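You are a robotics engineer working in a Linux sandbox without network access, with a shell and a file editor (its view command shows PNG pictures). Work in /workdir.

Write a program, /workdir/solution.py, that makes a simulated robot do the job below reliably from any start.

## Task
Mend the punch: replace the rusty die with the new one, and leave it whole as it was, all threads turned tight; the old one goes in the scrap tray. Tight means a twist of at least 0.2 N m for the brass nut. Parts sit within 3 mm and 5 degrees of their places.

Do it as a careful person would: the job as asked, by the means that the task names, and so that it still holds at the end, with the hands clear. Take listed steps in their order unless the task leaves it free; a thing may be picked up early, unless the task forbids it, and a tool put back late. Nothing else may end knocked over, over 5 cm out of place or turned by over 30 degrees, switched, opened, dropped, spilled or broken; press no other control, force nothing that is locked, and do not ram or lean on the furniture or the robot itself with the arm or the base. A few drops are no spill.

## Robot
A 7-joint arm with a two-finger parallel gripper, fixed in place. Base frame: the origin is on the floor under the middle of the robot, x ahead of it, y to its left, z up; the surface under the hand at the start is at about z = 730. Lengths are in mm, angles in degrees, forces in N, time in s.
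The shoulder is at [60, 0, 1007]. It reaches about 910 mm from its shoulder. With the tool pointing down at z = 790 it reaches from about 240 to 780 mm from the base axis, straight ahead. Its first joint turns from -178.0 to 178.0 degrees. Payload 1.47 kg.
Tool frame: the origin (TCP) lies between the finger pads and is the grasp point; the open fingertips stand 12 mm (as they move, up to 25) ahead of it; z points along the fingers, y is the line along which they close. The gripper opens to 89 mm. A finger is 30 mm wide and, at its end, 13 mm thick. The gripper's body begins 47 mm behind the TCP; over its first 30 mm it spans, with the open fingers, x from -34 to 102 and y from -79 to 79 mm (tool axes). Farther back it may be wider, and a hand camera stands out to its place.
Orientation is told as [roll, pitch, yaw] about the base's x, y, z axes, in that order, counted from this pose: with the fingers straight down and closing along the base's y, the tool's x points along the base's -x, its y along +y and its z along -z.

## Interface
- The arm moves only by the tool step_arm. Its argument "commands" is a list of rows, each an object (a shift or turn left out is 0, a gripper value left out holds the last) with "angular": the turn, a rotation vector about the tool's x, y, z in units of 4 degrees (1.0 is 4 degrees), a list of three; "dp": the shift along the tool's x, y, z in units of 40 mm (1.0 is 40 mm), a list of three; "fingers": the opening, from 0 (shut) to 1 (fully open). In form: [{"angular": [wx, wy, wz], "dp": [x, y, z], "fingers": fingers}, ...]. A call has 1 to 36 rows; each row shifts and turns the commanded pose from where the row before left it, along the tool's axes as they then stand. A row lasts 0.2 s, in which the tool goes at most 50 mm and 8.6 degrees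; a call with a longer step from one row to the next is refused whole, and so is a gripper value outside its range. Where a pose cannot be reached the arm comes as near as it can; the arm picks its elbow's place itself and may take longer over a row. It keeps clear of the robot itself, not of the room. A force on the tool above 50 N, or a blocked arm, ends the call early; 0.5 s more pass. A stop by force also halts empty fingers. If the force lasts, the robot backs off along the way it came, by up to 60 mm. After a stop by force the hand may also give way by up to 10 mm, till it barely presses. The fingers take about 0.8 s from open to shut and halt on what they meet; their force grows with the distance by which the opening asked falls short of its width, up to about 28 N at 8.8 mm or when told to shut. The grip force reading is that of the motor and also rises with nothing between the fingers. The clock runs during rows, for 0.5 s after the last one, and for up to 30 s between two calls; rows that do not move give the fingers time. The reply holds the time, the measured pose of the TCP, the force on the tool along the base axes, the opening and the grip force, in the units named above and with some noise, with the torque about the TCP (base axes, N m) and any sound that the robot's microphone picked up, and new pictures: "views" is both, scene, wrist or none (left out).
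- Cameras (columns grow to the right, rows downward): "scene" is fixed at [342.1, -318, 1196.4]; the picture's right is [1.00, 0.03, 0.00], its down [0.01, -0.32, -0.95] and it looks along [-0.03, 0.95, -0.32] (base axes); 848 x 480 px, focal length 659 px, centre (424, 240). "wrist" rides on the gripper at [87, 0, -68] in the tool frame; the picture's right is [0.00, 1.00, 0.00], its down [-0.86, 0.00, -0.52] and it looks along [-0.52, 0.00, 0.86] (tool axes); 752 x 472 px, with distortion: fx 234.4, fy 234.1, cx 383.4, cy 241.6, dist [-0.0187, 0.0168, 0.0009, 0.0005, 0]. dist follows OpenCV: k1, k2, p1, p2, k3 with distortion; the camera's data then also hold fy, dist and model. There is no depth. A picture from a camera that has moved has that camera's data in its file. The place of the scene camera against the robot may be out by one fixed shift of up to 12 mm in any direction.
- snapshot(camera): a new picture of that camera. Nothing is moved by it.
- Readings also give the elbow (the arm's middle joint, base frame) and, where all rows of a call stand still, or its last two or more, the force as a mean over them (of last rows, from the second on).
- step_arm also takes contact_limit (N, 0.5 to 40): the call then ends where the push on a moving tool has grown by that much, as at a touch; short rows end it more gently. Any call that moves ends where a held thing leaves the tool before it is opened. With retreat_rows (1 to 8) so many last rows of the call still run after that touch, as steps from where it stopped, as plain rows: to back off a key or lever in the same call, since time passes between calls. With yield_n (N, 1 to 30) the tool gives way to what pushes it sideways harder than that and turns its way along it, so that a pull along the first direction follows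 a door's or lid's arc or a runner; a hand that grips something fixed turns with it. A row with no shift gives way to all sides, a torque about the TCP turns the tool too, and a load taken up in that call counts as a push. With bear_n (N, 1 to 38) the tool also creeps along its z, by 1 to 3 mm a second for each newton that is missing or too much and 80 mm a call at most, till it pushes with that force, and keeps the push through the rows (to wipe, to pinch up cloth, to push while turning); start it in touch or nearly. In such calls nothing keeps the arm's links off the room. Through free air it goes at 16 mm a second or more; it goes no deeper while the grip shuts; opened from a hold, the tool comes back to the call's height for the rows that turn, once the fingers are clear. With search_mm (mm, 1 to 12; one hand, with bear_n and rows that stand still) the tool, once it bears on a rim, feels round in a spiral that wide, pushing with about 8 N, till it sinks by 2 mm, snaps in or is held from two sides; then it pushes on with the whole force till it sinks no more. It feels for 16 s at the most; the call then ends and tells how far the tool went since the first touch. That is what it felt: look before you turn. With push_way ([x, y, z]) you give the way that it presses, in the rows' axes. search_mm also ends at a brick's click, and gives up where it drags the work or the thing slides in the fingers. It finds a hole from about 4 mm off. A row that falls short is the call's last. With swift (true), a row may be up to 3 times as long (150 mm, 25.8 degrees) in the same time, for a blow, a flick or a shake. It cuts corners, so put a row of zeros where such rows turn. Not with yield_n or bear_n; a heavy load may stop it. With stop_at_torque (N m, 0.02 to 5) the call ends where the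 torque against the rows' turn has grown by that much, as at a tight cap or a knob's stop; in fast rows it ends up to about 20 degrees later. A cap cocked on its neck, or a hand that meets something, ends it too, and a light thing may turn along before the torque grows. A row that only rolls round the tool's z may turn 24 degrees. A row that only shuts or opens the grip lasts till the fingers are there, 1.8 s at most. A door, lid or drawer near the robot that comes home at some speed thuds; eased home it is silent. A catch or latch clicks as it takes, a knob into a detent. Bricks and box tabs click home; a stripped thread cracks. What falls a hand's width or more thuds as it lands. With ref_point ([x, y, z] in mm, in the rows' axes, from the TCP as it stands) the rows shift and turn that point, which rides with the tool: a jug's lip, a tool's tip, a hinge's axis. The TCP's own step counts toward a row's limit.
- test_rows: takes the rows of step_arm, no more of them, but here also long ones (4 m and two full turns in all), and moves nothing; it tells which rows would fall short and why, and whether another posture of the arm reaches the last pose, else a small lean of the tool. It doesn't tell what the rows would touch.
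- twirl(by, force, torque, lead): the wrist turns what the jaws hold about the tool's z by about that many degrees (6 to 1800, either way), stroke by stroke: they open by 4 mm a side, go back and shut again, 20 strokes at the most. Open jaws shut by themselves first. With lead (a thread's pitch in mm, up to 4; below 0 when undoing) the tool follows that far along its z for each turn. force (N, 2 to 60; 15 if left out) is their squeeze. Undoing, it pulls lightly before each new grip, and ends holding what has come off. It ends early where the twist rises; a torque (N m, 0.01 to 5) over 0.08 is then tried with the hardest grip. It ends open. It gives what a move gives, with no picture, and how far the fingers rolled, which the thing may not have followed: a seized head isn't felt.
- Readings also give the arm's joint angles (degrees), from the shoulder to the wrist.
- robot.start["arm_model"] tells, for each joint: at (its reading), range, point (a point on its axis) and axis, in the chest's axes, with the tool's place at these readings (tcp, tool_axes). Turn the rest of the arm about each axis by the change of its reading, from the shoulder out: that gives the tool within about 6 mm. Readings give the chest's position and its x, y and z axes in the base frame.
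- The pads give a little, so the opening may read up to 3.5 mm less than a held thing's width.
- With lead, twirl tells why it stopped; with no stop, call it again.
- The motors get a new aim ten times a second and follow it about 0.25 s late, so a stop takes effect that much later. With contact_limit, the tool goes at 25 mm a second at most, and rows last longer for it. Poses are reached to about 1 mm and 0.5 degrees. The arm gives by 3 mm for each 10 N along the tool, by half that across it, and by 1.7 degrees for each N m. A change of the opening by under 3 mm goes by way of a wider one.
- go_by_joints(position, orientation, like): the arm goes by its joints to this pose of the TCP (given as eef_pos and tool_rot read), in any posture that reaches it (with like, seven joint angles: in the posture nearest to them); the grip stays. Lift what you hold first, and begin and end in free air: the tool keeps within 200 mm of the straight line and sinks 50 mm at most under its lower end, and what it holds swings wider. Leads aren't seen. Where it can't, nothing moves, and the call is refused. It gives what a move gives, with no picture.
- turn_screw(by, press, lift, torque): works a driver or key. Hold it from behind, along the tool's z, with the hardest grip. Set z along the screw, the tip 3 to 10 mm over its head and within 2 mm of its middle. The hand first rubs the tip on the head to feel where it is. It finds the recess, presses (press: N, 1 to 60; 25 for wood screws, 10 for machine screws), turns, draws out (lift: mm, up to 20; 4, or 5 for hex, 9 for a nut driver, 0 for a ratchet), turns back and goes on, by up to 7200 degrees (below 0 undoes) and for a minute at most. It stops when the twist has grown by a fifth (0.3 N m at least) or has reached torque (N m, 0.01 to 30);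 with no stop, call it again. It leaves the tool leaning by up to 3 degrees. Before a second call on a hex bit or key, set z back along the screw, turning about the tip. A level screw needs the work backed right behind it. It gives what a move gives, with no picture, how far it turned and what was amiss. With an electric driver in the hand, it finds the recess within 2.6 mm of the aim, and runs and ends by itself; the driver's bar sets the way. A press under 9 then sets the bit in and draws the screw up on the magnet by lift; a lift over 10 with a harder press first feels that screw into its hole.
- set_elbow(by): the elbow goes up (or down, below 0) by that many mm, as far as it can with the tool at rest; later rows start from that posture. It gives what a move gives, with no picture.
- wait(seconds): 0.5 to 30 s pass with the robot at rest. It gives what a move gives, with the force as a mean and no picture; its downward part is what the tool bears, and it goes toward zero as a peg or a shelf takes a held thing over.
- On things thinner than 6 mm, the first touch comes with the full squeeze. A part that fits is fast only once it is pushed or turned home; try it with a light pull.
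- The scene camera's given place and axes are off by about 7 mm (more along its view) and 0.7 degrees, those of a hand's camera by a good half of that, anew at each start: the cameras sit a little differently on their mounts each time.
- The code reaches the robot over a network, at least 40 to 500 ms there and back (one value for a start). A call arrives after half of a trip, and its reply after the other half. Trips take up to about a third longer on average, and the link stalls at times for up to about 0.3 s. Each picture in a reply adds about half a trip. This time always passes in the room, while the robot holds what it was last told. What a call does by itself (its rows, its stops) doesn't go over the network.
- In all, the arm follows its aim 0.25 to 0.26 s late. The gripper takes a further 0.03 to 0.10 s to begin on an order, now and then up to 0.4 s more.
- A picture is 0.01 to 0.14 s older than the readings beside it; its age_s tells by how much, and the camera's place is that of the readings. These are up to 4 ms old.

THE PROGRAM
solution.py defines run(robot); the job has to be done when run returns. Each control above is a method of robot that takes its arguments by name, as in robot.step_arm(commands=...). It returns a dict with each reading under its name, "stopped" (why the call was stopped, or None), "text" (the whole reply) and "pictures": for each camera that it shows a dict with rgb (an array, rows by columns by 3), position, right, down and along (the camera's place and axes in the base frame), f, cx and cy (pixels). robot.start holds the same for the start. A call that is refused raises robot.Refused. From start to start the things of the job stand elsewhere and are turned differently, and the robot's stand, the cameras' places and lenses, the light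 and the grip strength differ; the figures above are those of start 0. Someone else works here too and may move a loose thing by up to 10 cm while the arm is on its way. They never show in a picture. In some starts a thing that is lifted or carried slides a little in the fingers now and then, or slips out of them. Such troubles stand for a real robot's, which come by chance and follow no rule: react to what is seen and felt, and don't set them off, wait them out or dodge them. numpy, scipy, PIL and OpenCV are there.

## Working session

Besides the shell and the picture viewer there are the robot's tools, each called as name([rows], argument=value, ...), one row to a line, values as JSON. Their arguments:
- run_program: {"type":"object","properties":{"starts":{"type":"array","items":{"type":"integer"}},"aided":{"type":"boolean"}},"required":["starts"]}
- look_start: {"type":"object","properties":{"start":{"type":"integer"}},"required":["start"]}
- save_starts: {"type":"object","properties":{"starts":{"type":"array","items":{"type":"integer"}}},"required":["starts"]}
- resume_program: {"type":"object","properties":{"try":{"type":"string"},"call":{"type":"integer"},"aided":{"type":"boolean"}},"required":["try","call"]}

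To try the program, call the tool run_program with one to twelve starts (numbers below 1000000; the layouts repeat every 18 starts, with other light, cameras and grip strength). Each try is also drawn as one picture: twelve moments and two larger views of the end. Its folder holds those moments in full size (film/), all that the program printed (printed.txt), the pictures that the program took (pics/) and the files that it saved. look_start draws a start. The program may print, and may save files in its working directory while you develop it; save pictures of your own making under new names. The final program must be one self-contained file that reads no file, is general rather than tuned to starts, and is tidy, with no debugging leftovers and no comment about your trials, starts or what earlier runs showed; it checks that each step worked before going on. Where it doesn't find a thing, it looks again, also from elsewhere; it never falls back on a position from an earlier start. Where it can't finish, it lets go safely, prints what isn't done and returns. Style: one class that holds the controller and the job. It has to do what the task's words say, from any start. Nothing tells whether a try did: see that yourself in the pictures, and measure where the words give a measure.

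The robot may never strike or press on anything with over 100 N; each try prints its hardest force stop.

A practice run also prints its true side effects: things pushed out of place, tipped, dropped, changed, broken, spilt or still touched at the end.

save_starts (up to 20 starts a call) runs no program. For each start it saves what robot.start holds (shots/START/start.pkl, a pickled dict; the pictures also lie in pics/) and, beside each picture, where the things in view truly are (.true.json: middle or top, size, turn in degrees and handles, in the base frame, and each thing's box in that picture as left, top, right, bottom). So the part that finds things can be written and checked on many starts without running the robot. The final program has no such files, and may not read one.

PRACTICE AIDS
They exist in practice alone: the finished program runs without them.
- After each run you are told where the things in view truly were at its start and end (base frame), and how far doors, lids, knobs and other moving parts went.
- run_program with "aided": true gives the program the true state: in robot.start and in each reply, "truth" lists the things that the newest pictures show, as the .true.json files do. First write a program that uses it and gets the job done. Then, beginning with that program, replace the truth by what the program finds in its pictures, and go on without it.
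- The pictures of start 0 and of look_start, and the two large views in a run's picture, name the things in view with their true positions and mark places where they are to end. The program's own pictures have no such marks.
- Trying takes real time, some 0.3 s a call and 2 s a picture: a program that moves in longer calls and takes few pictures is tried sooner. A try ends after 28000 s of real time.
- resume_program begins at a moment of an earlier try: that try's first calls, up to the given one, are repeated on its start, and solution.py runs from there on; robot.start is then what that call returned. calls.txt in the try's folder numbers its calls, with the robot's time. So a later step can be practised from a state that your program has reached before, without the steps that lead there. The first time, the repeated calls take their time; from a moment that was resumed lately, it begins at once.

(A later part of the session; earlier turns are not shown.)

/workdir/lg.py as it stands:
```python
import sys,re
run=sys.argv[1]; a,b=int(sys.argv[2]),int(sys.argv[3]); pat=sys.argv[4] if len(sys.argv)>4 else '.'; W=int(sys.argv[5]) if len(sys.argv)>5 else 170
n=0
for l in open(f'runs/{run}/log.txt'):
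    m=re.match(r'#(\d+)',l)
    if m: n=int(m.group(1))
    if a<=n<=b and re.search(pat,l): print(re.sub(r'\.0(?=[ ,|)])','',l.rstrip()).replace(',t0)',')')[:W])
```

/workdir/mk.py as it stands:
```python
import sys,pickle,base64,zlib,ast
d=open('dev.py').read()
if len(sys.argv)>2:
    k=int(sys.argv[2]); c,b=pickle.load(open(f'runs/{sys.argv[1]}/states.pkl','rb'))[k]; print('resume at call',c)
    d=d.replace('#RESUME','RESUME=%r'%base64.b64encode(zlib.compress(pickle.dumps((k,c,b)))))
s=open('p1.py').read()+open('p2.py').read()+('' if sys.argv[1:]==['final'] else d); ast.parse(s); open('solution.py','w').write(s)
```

```bash
cd /workdir && wc -l p1.py p2.py dev.py mk.py lg.py && cat p1.py
```

```text
  465 p1.py
  678 p2.py
   61 dev.py
    6 mk.py
    7 lg.py
 1217 total
"""Replace the rusty die of the punch with the new one.

Lengths are in mm, angles in degrees, forces in N; poses are 4 x 4 matrices. The "hand" frame
is the tool frame turned so that z points up: a level hand and the part that it holds have
the same axes, the fingers close along y and the camera rides on the -x side.
"""
from types import SimpleNamespace as Record

import cv2
import numpy as np
from scipy import fft, ndimage
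from scipy.spatial.transform import Rotation

# ---------------------------------------------------------------------------- geometry

UP = np.array([0.0, 0.0, 1.0])
FLIP = np.diag([-1.0, 1.0, -1.0, 1.0])  # between the hand frame and the tool frame
inv, norm = np.linalg.inv, np.linalg.norm


def pose(position=(0, 0, 0), turn=(0, 0, 0)):
    """The pose with this position and rotation vector."""
    result = np.eye(4)
    result[:3, :3] = Rotation.from_rotvec(np.array(turn, float), degrees=True).as_matrix()
    result[:3, 3] = position
    return result


def level(x=0.0, y=0.0, z=0.0, yaw=0.0):
    return pose((x, y, z), UP * yaw)


def apply(frame, points):
    return np.asarray(points, float) @ frame[:3, :3].T + frame[:3, 3]


def lifted(frame, by):
    return level(z=by) @ frame


def wrap(angle):
    return (angle + 180) % 360 - 180


def lean_of(frame):
    """The shortest rotation that takes the vertical to the frame's z axis."""
    axis = np.cross(UP, frame[:3, 2])
    return axis * np.degrees(np.arctan2(norm(axis), frame[2, 2])) / max(norm(axis), 1e-9)


def yaw_of(frame):
    upright = pose(turn=-lean_of(frame)) @ frame
    return np.degrees(np.arctan2(upright[1, 0], upright[0, 0]))


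def rotation_of(frame):
    return Rotation.from_matrix(frame[:3, :3]).as_rotvec(degrees=True)


def gap(a, b):
    """The horizontal distance between two poses."""
    return norm(a[:2, 3] - b[:2, 3])


def at_height(xy, z):
    return np.concatenate([xy, np.broadcast_to(z, xy.shape[:-1])[..., None]], -1)


def box(a, b, x=0.0, y=0.0):
    return np.array([(a, b), (-a, b), (-a, -b), (a, -b)], float) + (x, y)


def disc(radius, x=0.0, y=0.0):
    angles = np.linspace(0, 2 * np.pi, int(np.clip(3 * radius, 14, 32)), endpoint=False)
    return radius * np.c_[np.cos(angles), np.sin(angles)] + (x, y)


def mirrored(tip, *corners):
    """An outline that is symmetric about x, from its tip on +x and its corners on +y."""
    return np.array([(tip, 0), *corners, *[(x, -y) for x, y in corners[::-1]]], float)


def inside(outline, xy, margin=0.0):
    """Which points lie in a convex, anticlockwise outline that is grown by the margin."""
    sides = np.roll(outline, -1, 0) - outline
    normals = np.c_[sides[:, 1], -sides[:, 0]] / norm(sides, axis=1)[:, None]
    return (xy @ normals.T <= (outline * normals).sum(1) + margin).all(-1)


def rim(outline, corner=2.0):
    """Evenly spread points on an outline, short of its corners, and their outward normals."""
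    points, normals = [], []
    for a, b in zip(outline, np.roll(outline, -1, 0)):
        length = norm(b - a)
        along, skip = (b - a) / length, min(corner, length / 4)
        count = int(np.clip((length - 2 * skip) / 1.8, 1, 40))
        steps = skip + (np.arange(count) + 0.5) / count * (length - 2 * skip)
        points.append(a + steps[:, None] * along)
        normals.append(np.tile((along[1], -along[0]), (count, 1)))
    return np.vstack(points), np.vstack(normals)


def solid(outline, bottom, top, *holes):
    return Record(outline=outline, bottom=bottom, top=top, holes=holes)


def edge(outline, top, bottom=None, shiny=False, corner=2.0):
    """A line to look for. A matt side is seen by its silhouette, a shiny one by its top."""
    xy, normals = rim(outline, corner)
    bottom = top if bottom is None else bottom
    return Record(tops=at_height(xy, top), bottoms=at_height(xy, bottom),
                  normals=normals, shiny=shiny)


def paint(colours, z, outline, *holes):
    """An area that shows one of these colours."""
    reach = np.abs(outline).max()
    steps = np.arange(-reach, reach, max(1.5, np.ptp(outline, axis=0).min() / 25))
    xy = np.stack(np.meshgrid(steps, steps), -1).reshape(-1, 2)
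    keep = inside(outline, xy, -1.5)
    for hole in holes:
        keep &= ~inside(hole, xy, 1.5)
    return Record(colours=colours.split(), points=at_height(xy[keep], z))


def hidden(solids, points, eye):
    """Which points the solids hide from an eye above them."""
    result = np.zeros(len(points), bool)
    slope = (eye - points)[:, :2] / np.maximum(eye[2] - points[:, 2:], 1e-3)
    for body in solids:
        for z in np.linspace(body.bottom, body.top, 6):
            xy = points[:, :2] + slope * (z - points[:, 2:])
            hit = (z > points[:, 2] + 0.5) & (z < eye[2]) & inside(body.outline, xy, -0.15)
            for hole in body.holes:
                hit &= ~inside(hole, xy, 0.15)
            result |= hit
    return result


def fingertip(opening):
    """How far the fingertips stand below the hand's origin."""
    return np.interp(opening, (0, 27, 36, 49, 67, 89), (24.6, 25, 24.7, 23, 19.6, 11.8))


def gripper(opening):
    """The solids of the gripper in the hand frame, a little too large."""
    tip, inner = -fingertip(opening), opening / 2 - 1
    solids = [solid(box(25, 80), 47, 52)]
    for side in (1, -1):
        solids.append(solid(box(17, 8.5, 0, side * (inner + 8.5)), tip - 2, tip + 24))
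        solids.append(solid(box(22, 20, 0, side * (inner + 20)), tip + 24, 47))
    return solids


def underside(solids):
    """Points all over the undersides of these solids."""
    points = []
    for body in solids:
        steps = [np.linspace(low, high, int((high - low) / 8) + 2)
                 for low, high in zip(body.outline.min(0), body.outline.max(0))]
        xy = np.stack(np.meshgrid(*steps), -1).reshape(-1, 2)
        xy = np.vstack([body.outline, xy[inside(body.outline, xy, 0.1)]])
        points.append(at_height(xy, body.bottom))
    return np.vstack(points)


def hand_underside(opening):
    """Points on the fingertips, and points under the rest of the hand and its camera."""
    tip, middle = -fingertip(opening), opening / 2 + 6
    tips = [solid(box(15, 6, 0, side * middle), tip, 0) for side in (1, -1)]
    links = [solid(box(20, 14, 0, side * (middle + 10)), tip + 30, 0) for side in (1, -1)]
    body = [solid(box(68, 79, -34), 47, 0), solid(box(12, 40, -108), 75, 0)]
    return underside(tips), underside(links + body)


# ---------------------------------------------------------------------------- the parts
# Each part has its origin in the middle of its underside; the +x end of a tag is pointed.

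POSTS = (-50.0, 50.0)
POST_HOLES = [disc(5.5, x) for x in POSTS]
DIE_TAG = mirrored(18.2, (16.2, 9.2), (11.2, 15.3), (-18, 11.6))
PAD_TAG = mirrored(19.4, (17.2, 9.7), (11.9, 16.3), (-19.5, 11.8))
ARROW = np.array([(-35.9, 0), (-22, -7.9), (-22, 7.9)])



def shape_of(solids, edges=(), paints=(), face=0, turn=360, width=0, grip=0, slack=1.2):
    """A model. Its face is the height of its main outline, and a turn by so many degrees maps it
    onto itself (0: any). The fingers close on its width, with the hand at the height of the grip.
    The slack is how many pixels its edges may be out.
    """
    return Record(solids=solids, edges=edges, paints=paints, face=face, turn=turn, width=width,
                  grip=grip, slack=slack, low=underside(solids))


PUNCH = shape_of(
    [solid(box(95, 50), 0, 6), solid(box(72, 36), 6, 22), solid(box(65, 26), 22, 66),
     solid(disc(15), 78, 88), solid(box(19, 10, 0, -42), 6, 22),
     *[solid(disc(13.1, x), 71, 81) for x in POSTS]],
    [edge(box(95, 50), 6, 0), *[edge(disc(13.1, x), 81, 71) for x in POSTS],
     *[edge(disc(4.1, x), 80.5) for x in POSTS]],
    [paint('green', 6, box(95, 50), box(72, 60)), paint('red', 66, ARROW),
     *[paint('brass', 81, disc(13, x), disc(4, x)) for x in POSTS]],
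    face=6)
BASE = shape_of(
    [solid(box(95, 50), 0, 12), solid(box(72, 36), 6, 22), solid(box(37, 32), 22, 30, box(21, 40)),
     *[solid(disc(4, x), 22, 80) for x in POSTS]])
NUT = shape_of(
    [solid(disc(13.1), 5, 15), solid(disc(8), 0, 5)],
    [edge(disc(13.1), 15, 5), edge(disc(4.15), 15)],
    [paint('brass', 15, disc(13.1), disc(4.2))],
    face=15, turn=0, width=26.4, grip=27.5)
HEAD = shape_of(
    [solid(box(64, 22), 11, 23), solid(box(18, 15), 0, 11), solid(disc(8), 23, 36),
     solid(disc(15), 36, 45)],
    [edge(box(64, 22), 23, 11, True), edge(ARROW, 23), *[edge(hole, 23) for hole in POST_HOLES]],
    [paint('steel', 23, box(64, 22), ARROW, *POST_HOLES), paint('red', 23, ARROW),
     paint('steel', 23, -ARROW)],
    face=23, width=44, grip=36)
PAD = shape_of(
    [solid(box(64, 25), 0, 14)],
    [edge(box(64, 25), 14, 0), edge(PAD_TAG, 14), *[edge(hole, 14) for hole in POST_HOLES]],
    [paint('red', 14, box(64, 25), PAD_TAG, *POST_HOLES)],
    face=14, width=50, grip=25.5)
NEW_DIE, RUSTY_DIE = (shape_of(
    [solid(box(30, 25), 0, 18)],
    [edge(box(30, 25), 18, 0, True), edge(DIE_TAG, 18, corner=1)],
    [paint(colours, 18, box(30, 25), DIE_TAG)],
    face=18, width=50, grip=27) for colours in ('steel wood', 'rust'))
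TRAY = shape_of(
    [solid(box(64.3, 54.3), 0, 30, box(60, 50)), solid(box(60, 50), 0, 4)],
    [edge(box(64.3, 54.3), 30, 0, corner=12)],
    [paint('blue', 30, box(64, 54), box(45, 35))],
    face=30, turn=180, slack=2.5)

# ---------------------------------------------------------------------------- vision


def colour_masks(rgb):
    """Which pixels have which colour, judged by ratios that shade and exposure leave alone."""
    red, green, blue = cv2.split(np.log(cv2.blur(rgb.astype(np.float32), (3, 3)) + 4))
    warm, yellow = red - green, green - blue
    return {'red': warm > 0.55, 'blue': yellow < -0.25,
            'green': (warm < -0.07) & (yellow > 0.02) & (green < 5),
            'brass': (warm > 0.02) & (warm < 0.55) & (yellow > 0.58),
            'wood': (abs(warm - 0.16) < 0.1) & (yellow > 0.13) & (yellow < 0.46) & (green > 4.2),
            'rust': (warm > 0.26) & (warm < 1.0) & (yellow > 0.1),
            'steel': (abs(warm - 0.04) < 0.14) & (abs(yellow) < 0.22) & (green > 3.7)}


def make_view(picture, hand=None, cover=()):
    """A picture with its camera. For the wrist camera, the solids in the hand cover part of it."""
    camera = pose(picture['position'])
    camera[:3, :3] = np.array([picture['right'], picture['down'], picture['along']]).T
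    rgb = np.asarray(picture['rgb'])
    return Record(rgb=rgb.astype(np.float32), masks=colour_masks(rgb), camera=camera, hand=hand,
                  mount=np.eye(4), cover=cover, dist=picture.get('dist', np.zeros(5)),
                  focal=np.array([picture['f'], picture.get('fy', picture['f'])]),
                  centre=np.array([picture['cx'], picture['cy']]))


def eye_of(view):
    return (view.camera @ view.mount)[:3, 3]


def project(view, points, mount=None):
    local = apply(inv(view.camera @ (view.mount if mount is None else mount)), points)
    depth = np.maximum(local[..., 2], 1.0)
    x, y = np.clip(local[..., 0] / depth, -3, 3), np.clip(local[..., 1] / depth, -3, 3)
    k1, k2, p1, p2, k3 = view.dist
    square = x * x + y * y
    radial = 1 + square * (k1 + square * (k2 + square * k3))
    bent = np.stack([x * radial + 2 * p1 * x * y + p2 * (square + 2 * x * x),
                     y * radial + p1 * (square + 2 * y * y) + 2 * p2 * x * y], -1)
    return np.where(local[..., 2:] > 1, bent * view.focal + view.centre, -100.0)


def sample(image, pixels):
    """The image at a two-dimensional array of pixel positions."""
    return cv2.remap(np.asarray(image, np.float32), pixels.astype(np.float32), None,
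                     cv2.INTER_LINEAR)


def in_sight(view, points):
    """Which points are in the picture and not behind the gripper."""
    pixels = project(view, points)
    seen = ((pixels > 4) & (pixels < np.array(view.rgb.shape[1::-1]) - 5)).all(-1)
    if view.hand is not None:
        to_hand = inv(view.hand)
        seen[seen] = ~hidden(view.cover, apply(to_hand, points[seen]),
                             apply(to_hand, eye_of(view)))
    return seen


def visible(view, shape, place, points):
    eye = apply(inv(place), eye_of(view))
    return in_sight(view, apply(place, points)) & ~hidden(shape.solids, points, eye)


def visible_edges(view, shape, place):
    """The shape's edge points that this view shows clearly, and their directions."""
    eye = apply(inv(place), eye_of(view))
    points, tangents = [], []
    for line in shape.edges:
        ray, wall = eye - line.tops, (line.tops - line.bottoms)[:, 2]
        side = (ray[:, :2] * line.normals).sum(1) * wall * view.focal[0] / (ray ** 2).sum(1)
        keep = (side < 0.7) | (side > 3) | (not line.shiny)  # two close edges blur into one
        points.append(np.where((side[:, None] > 0) & (not line.shiny), line.bottoms, line.tops)[keep])
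        tangents.append(at_height(line.normals[keep, ::-1] * (-1, 1), 0))
    points, tangents = np.vstack(points), np.vstack(tangents)
    seen = visible(view, shape, place, points)
    return points[seen], tangents[seen]


def nearest_edges(view, points, tangents, reach):
    """Search across each projected point: the edge's pixel, its normal and its contrast."""
    pixels = project(view, points)
    along = project(view, points + 0.1 * tangents) - pixels
    along /= np.maximum(norm(along, axis=1, keepdims=True), 1e-9)
    across = along[:, ::-1] * (1, -1)
    steps = np.arange(-reach - 1, reach + 1.01, 0.5)
    line = pixels[:, None] + across[:, None] * steps[:, None]
    profile = sum(sample(view.rgb, line + along[:, None] * shift) for shift in (-1, 0, 1)) / 3
    slope = norm(profile[:, 2:] - profile[:, :-2], axis=2)
    before, here, after, steps = slope[:, :-2], slope[:, 1:-1], slope[:, 2:], steps[2:-2]
    peaks = here * (here >= before) * (here >= after)
    best = np.arange(len(points)), (np.sqrt(peaks) * np.exp(-(steps / reach) ** 2)).argmax(1)
    bend = np.minimum(before[best] - 2 * here[best] + after[best], -1e-6)
    offset = steps[best[1]] + np.clip(0.25 * (before[best] - after[best]) / bend, -0.5, 0.5)
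    return pixels + across * offset[:, None], across, peaks[best]


def paint_match(views, shape, place):
    """The share of the right colour in the shape's worst matching area."""
    shares = []
    for area in shape.paints:
        hits = []
        for view in views:
            points = area.points[visible(view, shape, place, area.points)]
            columns, rows = project(view, apply(place, points)).round().astype(int).T
            hits.extend(np.any([view.masks[name][rows, columns] for name in area.colours], 0))
        if len(hits) > 0.2 * len(area.points):
            shares.append(np.mean(hits))
    return min(shares, default=0.0)


FLAT = (5, 5, 0, 0, 0, 5)  # how far a fit may move a part: shifts, then turns, in its own axes
LOOSE = (5, 5, 4, 5, 8, 5)
RIGID = (0, 0, 0, 0, 0, 0)
ZOOM = (0, 0, 8, 0, 0, 0)  # the same for the camera on its mount
MOUNT = (4, 4, 6, 0.4, 0.4, 0.4)


def match_edges(view, shape, place, reach):
    """Pair the shape's edge points with the edges that the picture shows near them."""
    points, tangents = visible_edges(view, shape, place)
    if len(points) < 15:
        return []
    pixels, normals, contrast = nearest_edges(view, apply(place, points),
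                                              tangents @ place[:3, :3].T, reach)
    return [Record(view=view, points=points, pixels=pixels, normals=normals,
                   weights=np.clip(contrast / 8 - 0.5, 0, 1))]


def fit(views, shape, place, freedom=FLAT, mount_freedom=RIGID, reaches=(12, 7, 4, 2.5, 2), pairs=()):
    """Move the shape, and the camera on its mount if allowed, onto the edges in the views.

    Pairs from earlier fits, if given, stand in for the first search.
    """
    spread = np.array([*freedom, *mount_freedom], float)
    spread[5] *= shape.turn > 0
    free, change = np.flatnonzero(spread), np.zeros(12)
    prior, first_place, first_mount = 1 / spread[free] ** 2, place, views[0].mount

    def state(x):
        return first_place @ pose(x[:3], x[3:6]), first_mount @ pose(x[6:9], x[9:])

    def errors(x):
        trial, mount = state(x)
        return np.concatenate([((project(pair.view, apply(trial, pair.points), mount) - pair.pixels)
                                * pair.normals).sum(1) for pair in pairs])

    for turn, reach in enumerate(reaches):
        if turn or not pairs:
            pairs = [pair for view in views for pair in match_edges(view, shape, place, reach)]
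        if not pairs:
            return Record(place=place, score=0.0, pairs=[])
        contrast = np.concatenate([pair.weights for pair in pairs])
        slopes = (np.array([errors(change + 0.01 * np.eye(12)[k]) for k in free])
                  - errors(change)) / 0.01
        for _ in range(5):
            error = errors(change)
            weighted = slopes * contrast / (1 + (4 * error / reach) ** 2)
            change[free] -= np.linalg.solve(weighted @ slopes.T + np.diag(prior),
                                            weighted @ error + prior * change[free])
        place, mount = state(change)
        views = [Record(**{**vars(view), 'mount': mount}) for view in views]
    support = np.mean(contrast * np.exp(-(errors(change) / shape.slack) ** 2))
    seen = len(contrast) / sum(len(line.tops) for line in shape.edges)
    score = support * min(1.0, seen / 0.45) * min(1.0, paint_match(views, shape, place) / 0.6)
    return Record(place=place, mount=mount, score=score, pairs=pairs)


def best_fit(view, shape, places, *freedoms):
    """The best of the fits from these first guesses, each also tried turned to its near match."""
    turns = {0, shape.turn / 2}
    fits = [fit([view], shape, place @ level(yaw=turn), *freedoms)
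            for place in places for turn in turns]
    return max(fits, key=lambda found: found.score, default=Record(place=None, score=0.0))


def scan(view, shape, centre, radius, floor, count=4):
    """Likely places for the shape standing at this height, found in a top view of the area."""
    size = np.abs(shape.solids[0].outline).max()
    cell = np.clip(size / 25, 1.2, 3.0)
    cells = fft.next_fast_len(int(2 * (radius + size) / cell))
    steps = (np.arange(cells) - cells // 2) * cell
    ground = at_height(np.stack(np.meshgrid(steps, steps), -1) + centre[:2], floor + shape.face)
    pixels = project(view, ground)
    top = sample(cv2.GaussianBlur(view.rgb, (0, 0), 0.8), pixels)
    gradient = (cv2.Sobel(top, -1, 1, 0) + 1j * cv2.Sobel(top, -1, 0, 1)) / 8
    lines = (gradient ** 2).sum(-1)  # squared, so that an edge's sign does not count
    lines = ndimage.gaussian_filter(lines / (np.abs(lines) + 40), 0.7)
    area = shape.paints[0]
    colour = sample(np.any([view.masks[name] for name in area.colours], 0), pixels)
    spectra = [fft.fft2(image.astype(np.complex64)) for image in (lines, colour)]
    flat = [line for line in shape.edges if line.tops[0, 2] == shape.face]
    xy = np.vstack([line.tops for line in flat]) @ (1, 1j, 0)
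    normals = np.vstack([line.normals for line in flat]) @ (1, 1j)

    def correlate(spectrum, points, values):
        stencil = np.zeros((cells, cells), np.complex64)
        index = np.round(points / cell)
        np.add.at(stencil, (index.imag.astype(int), index.real.astype(int)), values / len(points))
        return fft.ifft2(spectrum * fft.fft2(stencil).conj()).real

    best, yaws = np.zeros((cells, cells)), np.zeros((cells, cells))
    for yaw in np.arange(0, 180 if shape.turn else 1, 5.0):
        turn = np.exp(1j * np.radians(yaw))
        score = correlate(spectra[0], xy * turn, (normals * turn) ** 2)
        score *= np.clip(correlate(spectra[1], area.points[:, :2] @ (1, 1j) * turn, 1) / 0.6, 0, 1)
        yaws[score > best], best = yaw, np.maximum(best, score)
    best[np.hypot(*np.meshgrid(steps, steps)) > radius] = 0
    peaks = np.argwhere((best == ndimage.maximum_filter(best, int(size / cell))) & (best > 0.12))
    peaks = sorted(map(tuple, peaks), key=lambda peak: -best[peak])[:count]
    return [level(*ground[peak][:2], floor, yaws[peak]) for peak in peaks]


def resting_fit(view, shape, places):
    """Fit the shape at the height and tilt of the guesses, unless the picture clearly differs."""
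    flat = best_fit(view, shape, places)
    if not flat.score:
        return flat
    loose = fit([view], shape, flat.place, LOOSE, reaches=(7, 4, 2.5, 2))
    return loose if loose.score > flat.score + 0.07 else flat


def bench_around(view, shape, place):
    """The share of bare bench in a ring around a part."""
    xy, normals = rim(shape.solids[0].outline)
    ring = at_height(xy + 14 * normals, 0)
    ring = apply(place, ring[visible(view, shape, place, ring)])
    return sample(view.masks['wood'], project(view, ring[None])).mean() if len(ring) else 0.0
```

```bash
cd /workdir && sed -n 1,420p p2.py
```

```text
# ---------------------------------------------------------------------------- the job

BENCH = 730.0  # height of the work surface
MAP_CELL, MAP_CELLS = 4.0, 280  # the map of the bench around the punch
WRIST, REACH = 247.0, 705.0  # from the hand's origin to the wrist, and from there to the shoulder
NUT_OPENING = 35.0  # clears the nut, and the knob beside it
PITCH, STROKE = 1.5, 288.0  # the thread's pitch, and the turn that one grip gives
SURE = 0.72  # a fit with this score has found its part


class PunchRepair:
    """Drives the arm through the job.

    InterruptedError means that a step has to be tried again, RuntimeError that it cannot be done.
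    """

    def __init__(self, robot):
        self.robot, self.state = robot, robot.start
        self.shoulder = np.add(robot.start['chest position'], robot.start['arm_model']['point'][1])
        self.mount = np.eye(4)  # the true wrist camera in the frame of the reported one
        self.punch = None
        self.bench = BENCH
        self.things = []  # all that has been located, each with its shape and place
        self.wood = np.zeros((MAP_CELLS, MAP_CELLS), bool)  # where bare bench has been seen
        self.held = self.hold = None  # the part in the fingers, and its pose in the hand

    # ------------------------------------------------------------------------ moving

    @property
    def hand(self):
        result = pose(self.state['eef_pos'])
        result[:3, :3] = Rotation.from_euler('xyz', self.state['tool_rot'], degrees=True).as_matrix()
        return result

    @property
    def opening(self):
        return self.state['gripper_width']

    @property
    def wrist_angle(self):
        return self.state['joint angles'][6]

    @staticmethod
    def row(shift=(0, 0, 0), turn=(0, 0, 0)):
        """One command from a shift and a turn along the hand's axes."""
        return {'dp': (apply(FLIP, shift) / 40).tolist(), 'angular': (apply(FLIP, turn) / 4).tolist()}

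    def roll_rows(self, angle, rate, rise=0.0):
        count = max(1, int(np.ceil(abs(angle) / rate)))
        return [self.row(UP * rise / count, UP * angle / count)] * count

    def send(self, rows, **options):
        """Run the rows and see that a held part is still there. True if nothing stopped them."""
        for first in range(0, len(rows), 36):
            self.state = self.robot.step_arm(commands=rows[first:first + 36], **options)
            if self.held and self.opening < self.held.shape.width - 5:
                part, self.held = self.held, None
                part.place = self.hand @ self.hold
                raise InterruptedError(f'the {part.name} slipped out of the fingers')
            if self.state['stopped']:
                return False
        return True

    def set_fingers(self, opening):
        self.send([{'fingers': min(opening / 89, 1.0)}] + [{}] * (opening == 0))

    def let_go(self, opening):
        if self.held:
            self.held.place, self.held = self.hand @ self.hold, None
        self.set_fingers(opening)

    def within_reach(self, hand):
        """The pose, leant outward as far as the arm needs to reach it."""
        outward = hand[:3, 3] - self.shoulder
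        axis = np.cross(outward, UP) / norm(outward[:2])
        for lean in np.arange(0, 45, 0.5):
            leant = pose(turn=axis * lean) @ hand
            leant[:3, 3] = hand[:3, 3]
            if norm(apply(leant, UP * WRIST) - self.shoulder) < REACH:
                break
        return leant

    def spin_to(self, goal):
        """The turn about the vertical that leads to the goal, and the wrist's angle after it."""
        bearings = [np.degrees(np.arctan2(*(frame[:3, 3] - self.shoulder)[1::-1]))
                    for frame in (self.hand, goal)]
        wrist = self.wrist_angle + wrap(bearings[1] - bearings[0])
        spin = wrap(yaw_of(goal) - yaw_of(self.hand))
        if abs(spin) > 15 and abs(wrist - spin) > 180:
            spin -= 360 * np.sign(spin)
        return spin, wrist - spin

    @staticmethod
    def route(start, goal, spin, step):
        """Poses at even steps along the straight line from the start to the goal."""
        shift, lean = goal[:3, 3] - start[:3, 3], lean_of(goal) - lean_of(start)
        count = int(np.ceil(max(1, norm(shift) / step, np.hypot(spin, norm(lean)) / 7.5)))
        return [pose(start[:3, 3] + shift * share, lean_of(start) + lean * share)
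                @ level(yaw=yaw_of(start) + spin * share)
                for share in np.arange(1, count + 1) / count]

    def follow(self, poses, longest=45, **options):
        rows, last = [], self.hand
        for goal in poses:
            for step in self.route(last, goal, wrap(yaw_of(goal) - yaw_of(last)), longest):
                change, last = inv(last) @ step, step
                rows.append(self.row(change[:3, 3], rotation_of(change)))
        return self.send(rows, **options)

    def move(self, goal, step=25, **options):
        return self.follow(self.route(self.hand, goal, self.spin_to(goal)[0], step), **options)

    def settle(self, goal):
        """Correct the hand's pose until it is as near to the goal as the arm gets."""
        for _ in range(4):
            error = inv(self.hand) @ goal
            if norm(error[:2, 3]) < 0.6 and abs(error[2, 3]) < 1.5 and norm(rotation_of(error)) < 0.7:
                break
            self.move(goal, contact_limit=8)

    def rise(self, by, force=14):
        """Go straight up, feeling for a catch. True if there was none."""
        return self.move(self.within_reach(lifted(self.hand, by)), 5, contact_limit=force)

    def lower(self, goal, force, **options):
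        """Go down to the goal or to a touch, and tell how far above the goal the hand ended."""
        self.move(goal, 4, contact_limit=force, **options)
        return self.hand[2, 3] - goal[2, 3]

    def travel(self, goal):
        """Go to the goal just above all known things; returns the height that had to be added.

        The way along the bench, and all turning, keep to the robot's side of the punch,
        away from the tall things that stand behind it.
        """
        for _ in range(3):
            start, spin = self.hand, self.spin_to(goal)[0]
            if gap(start, goal) < 60 and abs(spin) < 30:
                poses = self.route(start, goal, spin, 18)
            else:
                out, back = self.in_lane(start), self.in_lane(goal)
                poses = [*self.route(start, out, 0, 18), *self.route(out, back, spin, 18),
                         *self.route(back, goal, 0, 18)]
            poses = [self.within_reach(step) for step in [start, *poses]]
            needed = np.array([self.safe_height(step) for step in poses])
            needed[0] = max(needed[0], start[2, 3])
            way = np.cumsum([0] + [gap(a, b) + 3 for a, b in zip(poses, poses[1:])])
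            heights = (needed - 0.8 * np.maximum(abs(way - way[:, None]) - 15, 0)).max(1)
            end = max(needed[-1], goal[2, 3])
            heights = np.maximum(heights, end - 0.8 * (way[-1] - way))
            poses = [self.within_reach(lifted(step, z - step[2, 3]))
                     for step, z in zip([*poses, poses[-1]], [*heights, end])]
            if self.follow(poses, 24) or norm(self.hand[:3, 3] - poses[-1][:3, 3]) < 4:
                return
            self.rise(25)
        raise RuntimeError('the way of the hand is blocked')

    def in_lane(self, frame):
        local = inv(self.punch) @ frame
        if local[1, 3] * apply(inv(self.punch), self.shoulder)[1] < 0:
            local[1, 3] = 0
        return self.punch @ local

    # ------------------------------------------------------------------------ the bench

    def on_bench(self, frame):
        return level(*frame[:2, 3], self.bench, yaw_of(frame))

    def map_points(self):
        steps = (np.arange(MAP_CELLS) - MAP_CELLS // 2) * MAP_CELL
        return apply(self.punch, at_height(np.stack(np.meshgrid(steps, steps, indexing='ij'), -1), 0))

    def read_map(self, grid, points):
        cells = apply(inv(self.punch), points)[..., :2] / MAP_CELL + MAP_CELLS // 2
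        return grid[tuple(np.moveaxis(np.clip(cells.round().astype(int), 0, MAP_CELLS - 1), -1, 0))]

    def map_bench(self, views):
        """Note where the bench is bare, and take what hides it behind the punch for tall."""
        points = self.map_points()
        for view in views:
            bare = sample(view.masks['wood'], project(view, points)) > 0.9
            steep = norm((points - eye_of(view))[..., :2], axis=-1) < 2 * (eye_of(view)[2] - self.bench)
            self.wood |= ndimage.binary_opening(bare & steep & in_sight(view, points), iterations=2)
        local = apply(inv(self.punch), points)
        front = local[..., 1] * np.sign(apply(inv(self.punch), self.shoulder)[1]) > -55
        strange = ~(self.wood | front | (self.height_at(points, 25) > self.bench))
        self.clutter = self.bench + 8 * MAP_CELL * np.maximum(ndimage.distance_transform_edt(strange) - 2, 0)

    def height_at(self, points, margin, skip=None):
        """The height of the known things at these places, with their outlines grown by the margin."""
        heights = np.full(points.shape[:-1], self.bench)
        for thing in self.things:
            if thing.place is None or thing is self.held or thing is skip:
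                continue
            xy = apply(inv(self.on_bench(thing.place)), points)[..., :2]
            for body in thing.shape.solids:
                covered = inside(body.outline, xy, margin)
                for hole in body.holes:
                    covered &= ~inside(hole, xy, -margin)
                top = apply(thing.place, at_height(body.outline, body.top))[:, 2].max()
                heights[covered] = np.maximum(heights[covered], top)
        return heights

    def low_points(self):
        """Points under the hand and under what it holds, in the hand frame."""
        points = list(hand_underside(self.opening))
        if self.held:
            points.append(apply(self.hold, self.held.shape.low))
        return np.vstack(points)

    def safe_height(self, hand):
        """The lowest height at which a hand in this pose may pass."""
        points = apply(hand, self.low_points())
        floor = np.maximum(self.height_at(points, 18) + 13, self.bench + 24)
        return hand[2, 3] + (floor - points[:, 2]).max()

    def crowding(self, hand, opening, skip=None):
        """By how many mm a hand in this pose comes too near to the things around it."""
        total = 0.0
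        for points, margin in zip(hand_underside(opening), (2, 8)):
            points = apply(hand, points)
            heights = np.maximum(self.height_at(points, margin, skip), self.read_map(self.clutter, points))
            total += np.clip(heights + margin - 2 - points[:, 2], 0, 40).max()
        return total

    def easiest(self, hands, opening, skip=None):
        """Of these hand poses, the one with the most room and the least turning."""
        def cost(hand):
            spin, wrist = self.spin_to(hand)
            return self.crowding(hand, opening, skip) + abs(spin) / 100 + max(abs(wrist) - 150, 0) / 8
        return min(map(self.within_reach, hands), key=cost)

    def free_spot(self):
        """A place on bare bench for the held part, near the punch and with room for the hand."""
        shape, points = self.held.shape, self.map_points()
        bare = self.wood & (self.height_at(points, 0) == self.bench)
        room = ndimage.distance_transform_edt(bare) * MAP_CELL
        outline = np.vstack([shape.low, hand_underside(shape.width + 16)[0]])
        yaw = 180 * round(wrap(yaw_of(self.hand @ self.hold) - yaw_of(self.punch)) / 180)
        spots = []
        for u in np.arange(-380, 381, 10):
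            for v in np.arange(-100, 101, 10):
                spot = self.punch @ level(u, v, 0, yaw)
                margin = self.read_map(room, apply(spot, outline)).min()
                distance = norm(spot[:2, 3] - self.shoulder[:2])
                if margin >= 12 and 280 < distance < REACH - 20:
                    cost = np.hypot(u, v) + 8 * max(36 - margin, 0) + gap(spot, self.in_lane(spot))
                    spots.append((cost + max(distance - 600, 0), spot))
        for _, spot in sorted(spots, key=lambda entry: entry[0]):
            if self.crowding(lifted(spot, shape.grip), shape.width + 16) < 0.5:
                return spot
        raise RuntimeError(f'no free place for the {self.held.name}')

    # ------------------------------------------------------------------------ looking

    def look(self, past_held=True):
        self.send([{}], views='wrist')
        cover = gripper(self.opening)
        if self.held and past_held:
            corners = apply(self.hold, self.held.shape.low)
            cover.append(solid(box(*np.abs(corners[:, :2]).max(0) + 3), corners[:, 2].min(), 0))
        view = make_view(self.state['pictures']['wrist'], self.hand, cover)
        view.mount = self.mount
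        return view

    def spot_punch(self, view, centre, radius):
        return best_fit(view, PUNCH, scan(view, PUNCH, centre, radius, self.bench), FLAT, ZOOM)

    def find_punch(self):
        """Find the punch roughly; if the first pictures do not show it, look around."""
        pictures = self.robot.start['pictures']
        views = [make_view(pictures['wrist'], self.hand, gripper(self.opening)), make_view(pictures['scene'])]
        for bearing in (None, None, 60, 20, 100, -20):
            if bearing is not None:
                self.move(level(*self.shoulder[:2], self.bench + 330, bearing) @ level(380))
            found = self.spot_punch(views.pop(0) if views else self.look(), self.shoulder, 750)
            if found.score > 0.6:
                return found.place
        raise RuntimeError('the punch is not to be seen')

    def survey(self):
        """Look at the punch from all round, to fix its place and the camera's, and map the bench."""
        self.punch = self.find_punch()
        side = np.sign(apply(inv(self.punch), self.shoulder)[1])
        views, fits = [], []
        for u, v, z, yaw in ((0, 0, 230, 90), (-70, 0, 165, 0), (90, 0, 165, 0), (0, -30, 145, -90),
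                             (70, 0, 165, 180), (-90, 0, 165, 180)):
            self.move(self.within_reach(self.punch @ level(yaw=90 + 90 * side) @ level(u, v, z, yaw)), 40)
            views.append(self.look())
            fits.append(self.spot_punch(views[-1], self.punch[:3, 3], 45))
            if len(views) == 1 and fits[0].score > SURE:
                self.punch = fits[0].place
        pairs = [pair for found in fits if found.score > SURE for pair in found.pairs]
        found = fit(views, PUNCH, self.punch, FLAT, MOUNT, (100, 10, 3, 2, 2), pairs)
        if found.score < SURE:
            raise RuntimeError('the views of the punch do not agree')
        self.punch, self.mount = found.place, found.mount
        for view in views:
            view.mount = self.mount
        return views

    def add(self, name, shape, home=None, present=True):
        """Make a thing known; its home is its place in the punch."""
        home = None if home is None else self.punch @ home
        self.things.append(Record(name=name, shape=shape, home=home, place=home if present else None))
        return self.things[-1]

    def detect(self, view, part, centre, radius, floors=(0,)):
        """The best match for the part in this view that is not another known thing."""
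        others = [thing.place for thing in self.things
                  if thing is not part and thing.shape is part.shape and thing.place is not None]
        best = Record(place=None, score=0.0)
        for floor in floors:
            for guess in scan(view, part.shape, centre, radius, self.bench + floor):
                found = resting_fit(view, part.shape, [guess])
                if found.score <= best.score or any(gap(found.place, other) < 20 for other in others):
                    continue
                among_things = self.height_at(found.place[:3, 3][None], 25, part)[0] > self.bench
                if among_things or (floor == 0 and bench_around(view, part.shape, found.place) > 0.45):
                    best = found
        return best

    def search(self, part):
        """Look for a part from above its last known place, and then from all along the bench."""
        last = self.punch if part.place is None else self.on_bench(part.place)
        u, v = (inv(self.punch) @ self.in_lane(last))[:2, 3]
        stations = [(u, v, 170, 0), (u, v, 170, 180), (u, v, 200, 90)]
        stations += [(u, 0, 220, yaw) for u in (-220, 220) for yaw in (0, 180)]
        for station in stations:
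            self.travel(self.punch @ level(*station))
            view = self.look()
            found = self.detect(view, part, self.hand[:3, 3], 330)
            if found.score < 0.85 and part.shape is not TRAY:
                raised = self.detect(view, part, self.punch[:3, 3], 110, (6, 22, 40, 54, 66, 80))
                found = max(found, raised, key=lambda match: match.score)
            if found.score > SURE:
                return found.place
        raise RuntimeError(f'the {part.name} is not to be seen')

    def approach(self, part, hand_for, height):
        """Hover over a thing that has just been seen from there; returns the hand's pose at it."""
        for _ in range(8):
            if part.place is None:
                part.place = self.search(part)
            self.travel(lifted(hand_for(), height))
            view = self.look()
            found = resting_fit(view, part.shape, [part.place])
            if found.score < SURE:
                found = self.detect(view, part, part.place[:3, 3], 150)
            if found.score < SURE:
                part.place = self.search(part)
                continue
            part.place = found.place
            goal = hand_for()
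            if gap(goal, self.hand) < 8 and abs(self.spin_to(goal)[0]) < 15:
                return goal
        raise RuntimeError(f'the {part.name} cannot be located')

    def measure_hold(self):
        """See how the part sits in the fingers now."""
        view, shape = self.look(past_held=False), self.held.shape
        seen = fit([view], shape, view.hand @ self.hold)
        guesses = [np.eye(4)]
        if seen.score < 0.8:
            guesses = [pose((x, 0, z), (0, pitch, 0)) for x in (0, -7, 7) for z in (0, -5)
                       for pitch in (0, -12, 12)]
        slid = max((fit([view], shape, view.hand @ self.hold @ guess, (5, 1, 4, 1, 8, 1))
                    for guess in guesses), key=lambda found: found.score)
        if slid.score > seen.score + 0.05:
            seen = slid
        if seen.score > 0.55:
            self.hold = inv(view.hand) @ seen.place

    # ------------------------------------------------------------------------ handling parts

    def grasp_pose(self, part):
        turns = (0, 180) if part.shape.turn else range(0, 360, 30)
        place = part.place
        if not part.shape.turn:
            place = place @ level(yaw=yaw_of(self.punch) - yaw_of(place))
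        return self.easiest([place @ level(z=part.shape.grip, yaw=turn) for turn in turns],
                            part.shape.width + 14, part)

    def close_on(self, part):
        """Shut the fingers and check that they hold something as wide as the part."""
        self.set_fingers(0)
        if not -3.5 < self.opening - part.shape.width < 2:
            raise InterruptedError(f'the fingers missed the {part.name}')
        self.held, self.hold = part, inv(self.hand) @ part.place
        if not part.shape.turn:
            self.hold = self.hold @ level(yaw=-yaw_of(self.hold))

    def pick(self, part):
        self.set_fingers(89)
        goal = self.approach(part, lambda: self.grasp_pose(part), 40)
        self.set_fingers(part.shape.width + 14)
        self.settle(goal @ level(z=part.shape.face - part.shape.grip + 30))
        short = self.lower(goal, 5)
        if short > 7:
            raise InterruptedError(f'the fingers met something above the {part.name}')
        if self.state['stopped']:
            self.rise(1.5)
        self.close_on(part)
        self.lift_clear()

    def lift_clear(self):
        """Draw the held part straight up, off the posts or out of the nest."""
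        top = self.hand[2, 3] + 12
        if gap(self.held.place, self.punch) < 70:
            top = self.bench + (40 if self.held is self.die or self.held is self.rusty else 85) - self.hold[2, 3]
        for _ in range(4):
            if self.hand[2, 3] > top - 2 or self.rise(top - self.hand[2, 3]):
                return
        raise RuntimeError(f'the {self.held.name} is stuck')

    def hover(self, place, height):
        """Bring the held part over a place; returns the pose of the hand that puts it there."""
        self.travel(lifted(place @ inv(self.hold), height))
        self.measure_hold()
        return place @ inv(self.hold)
```

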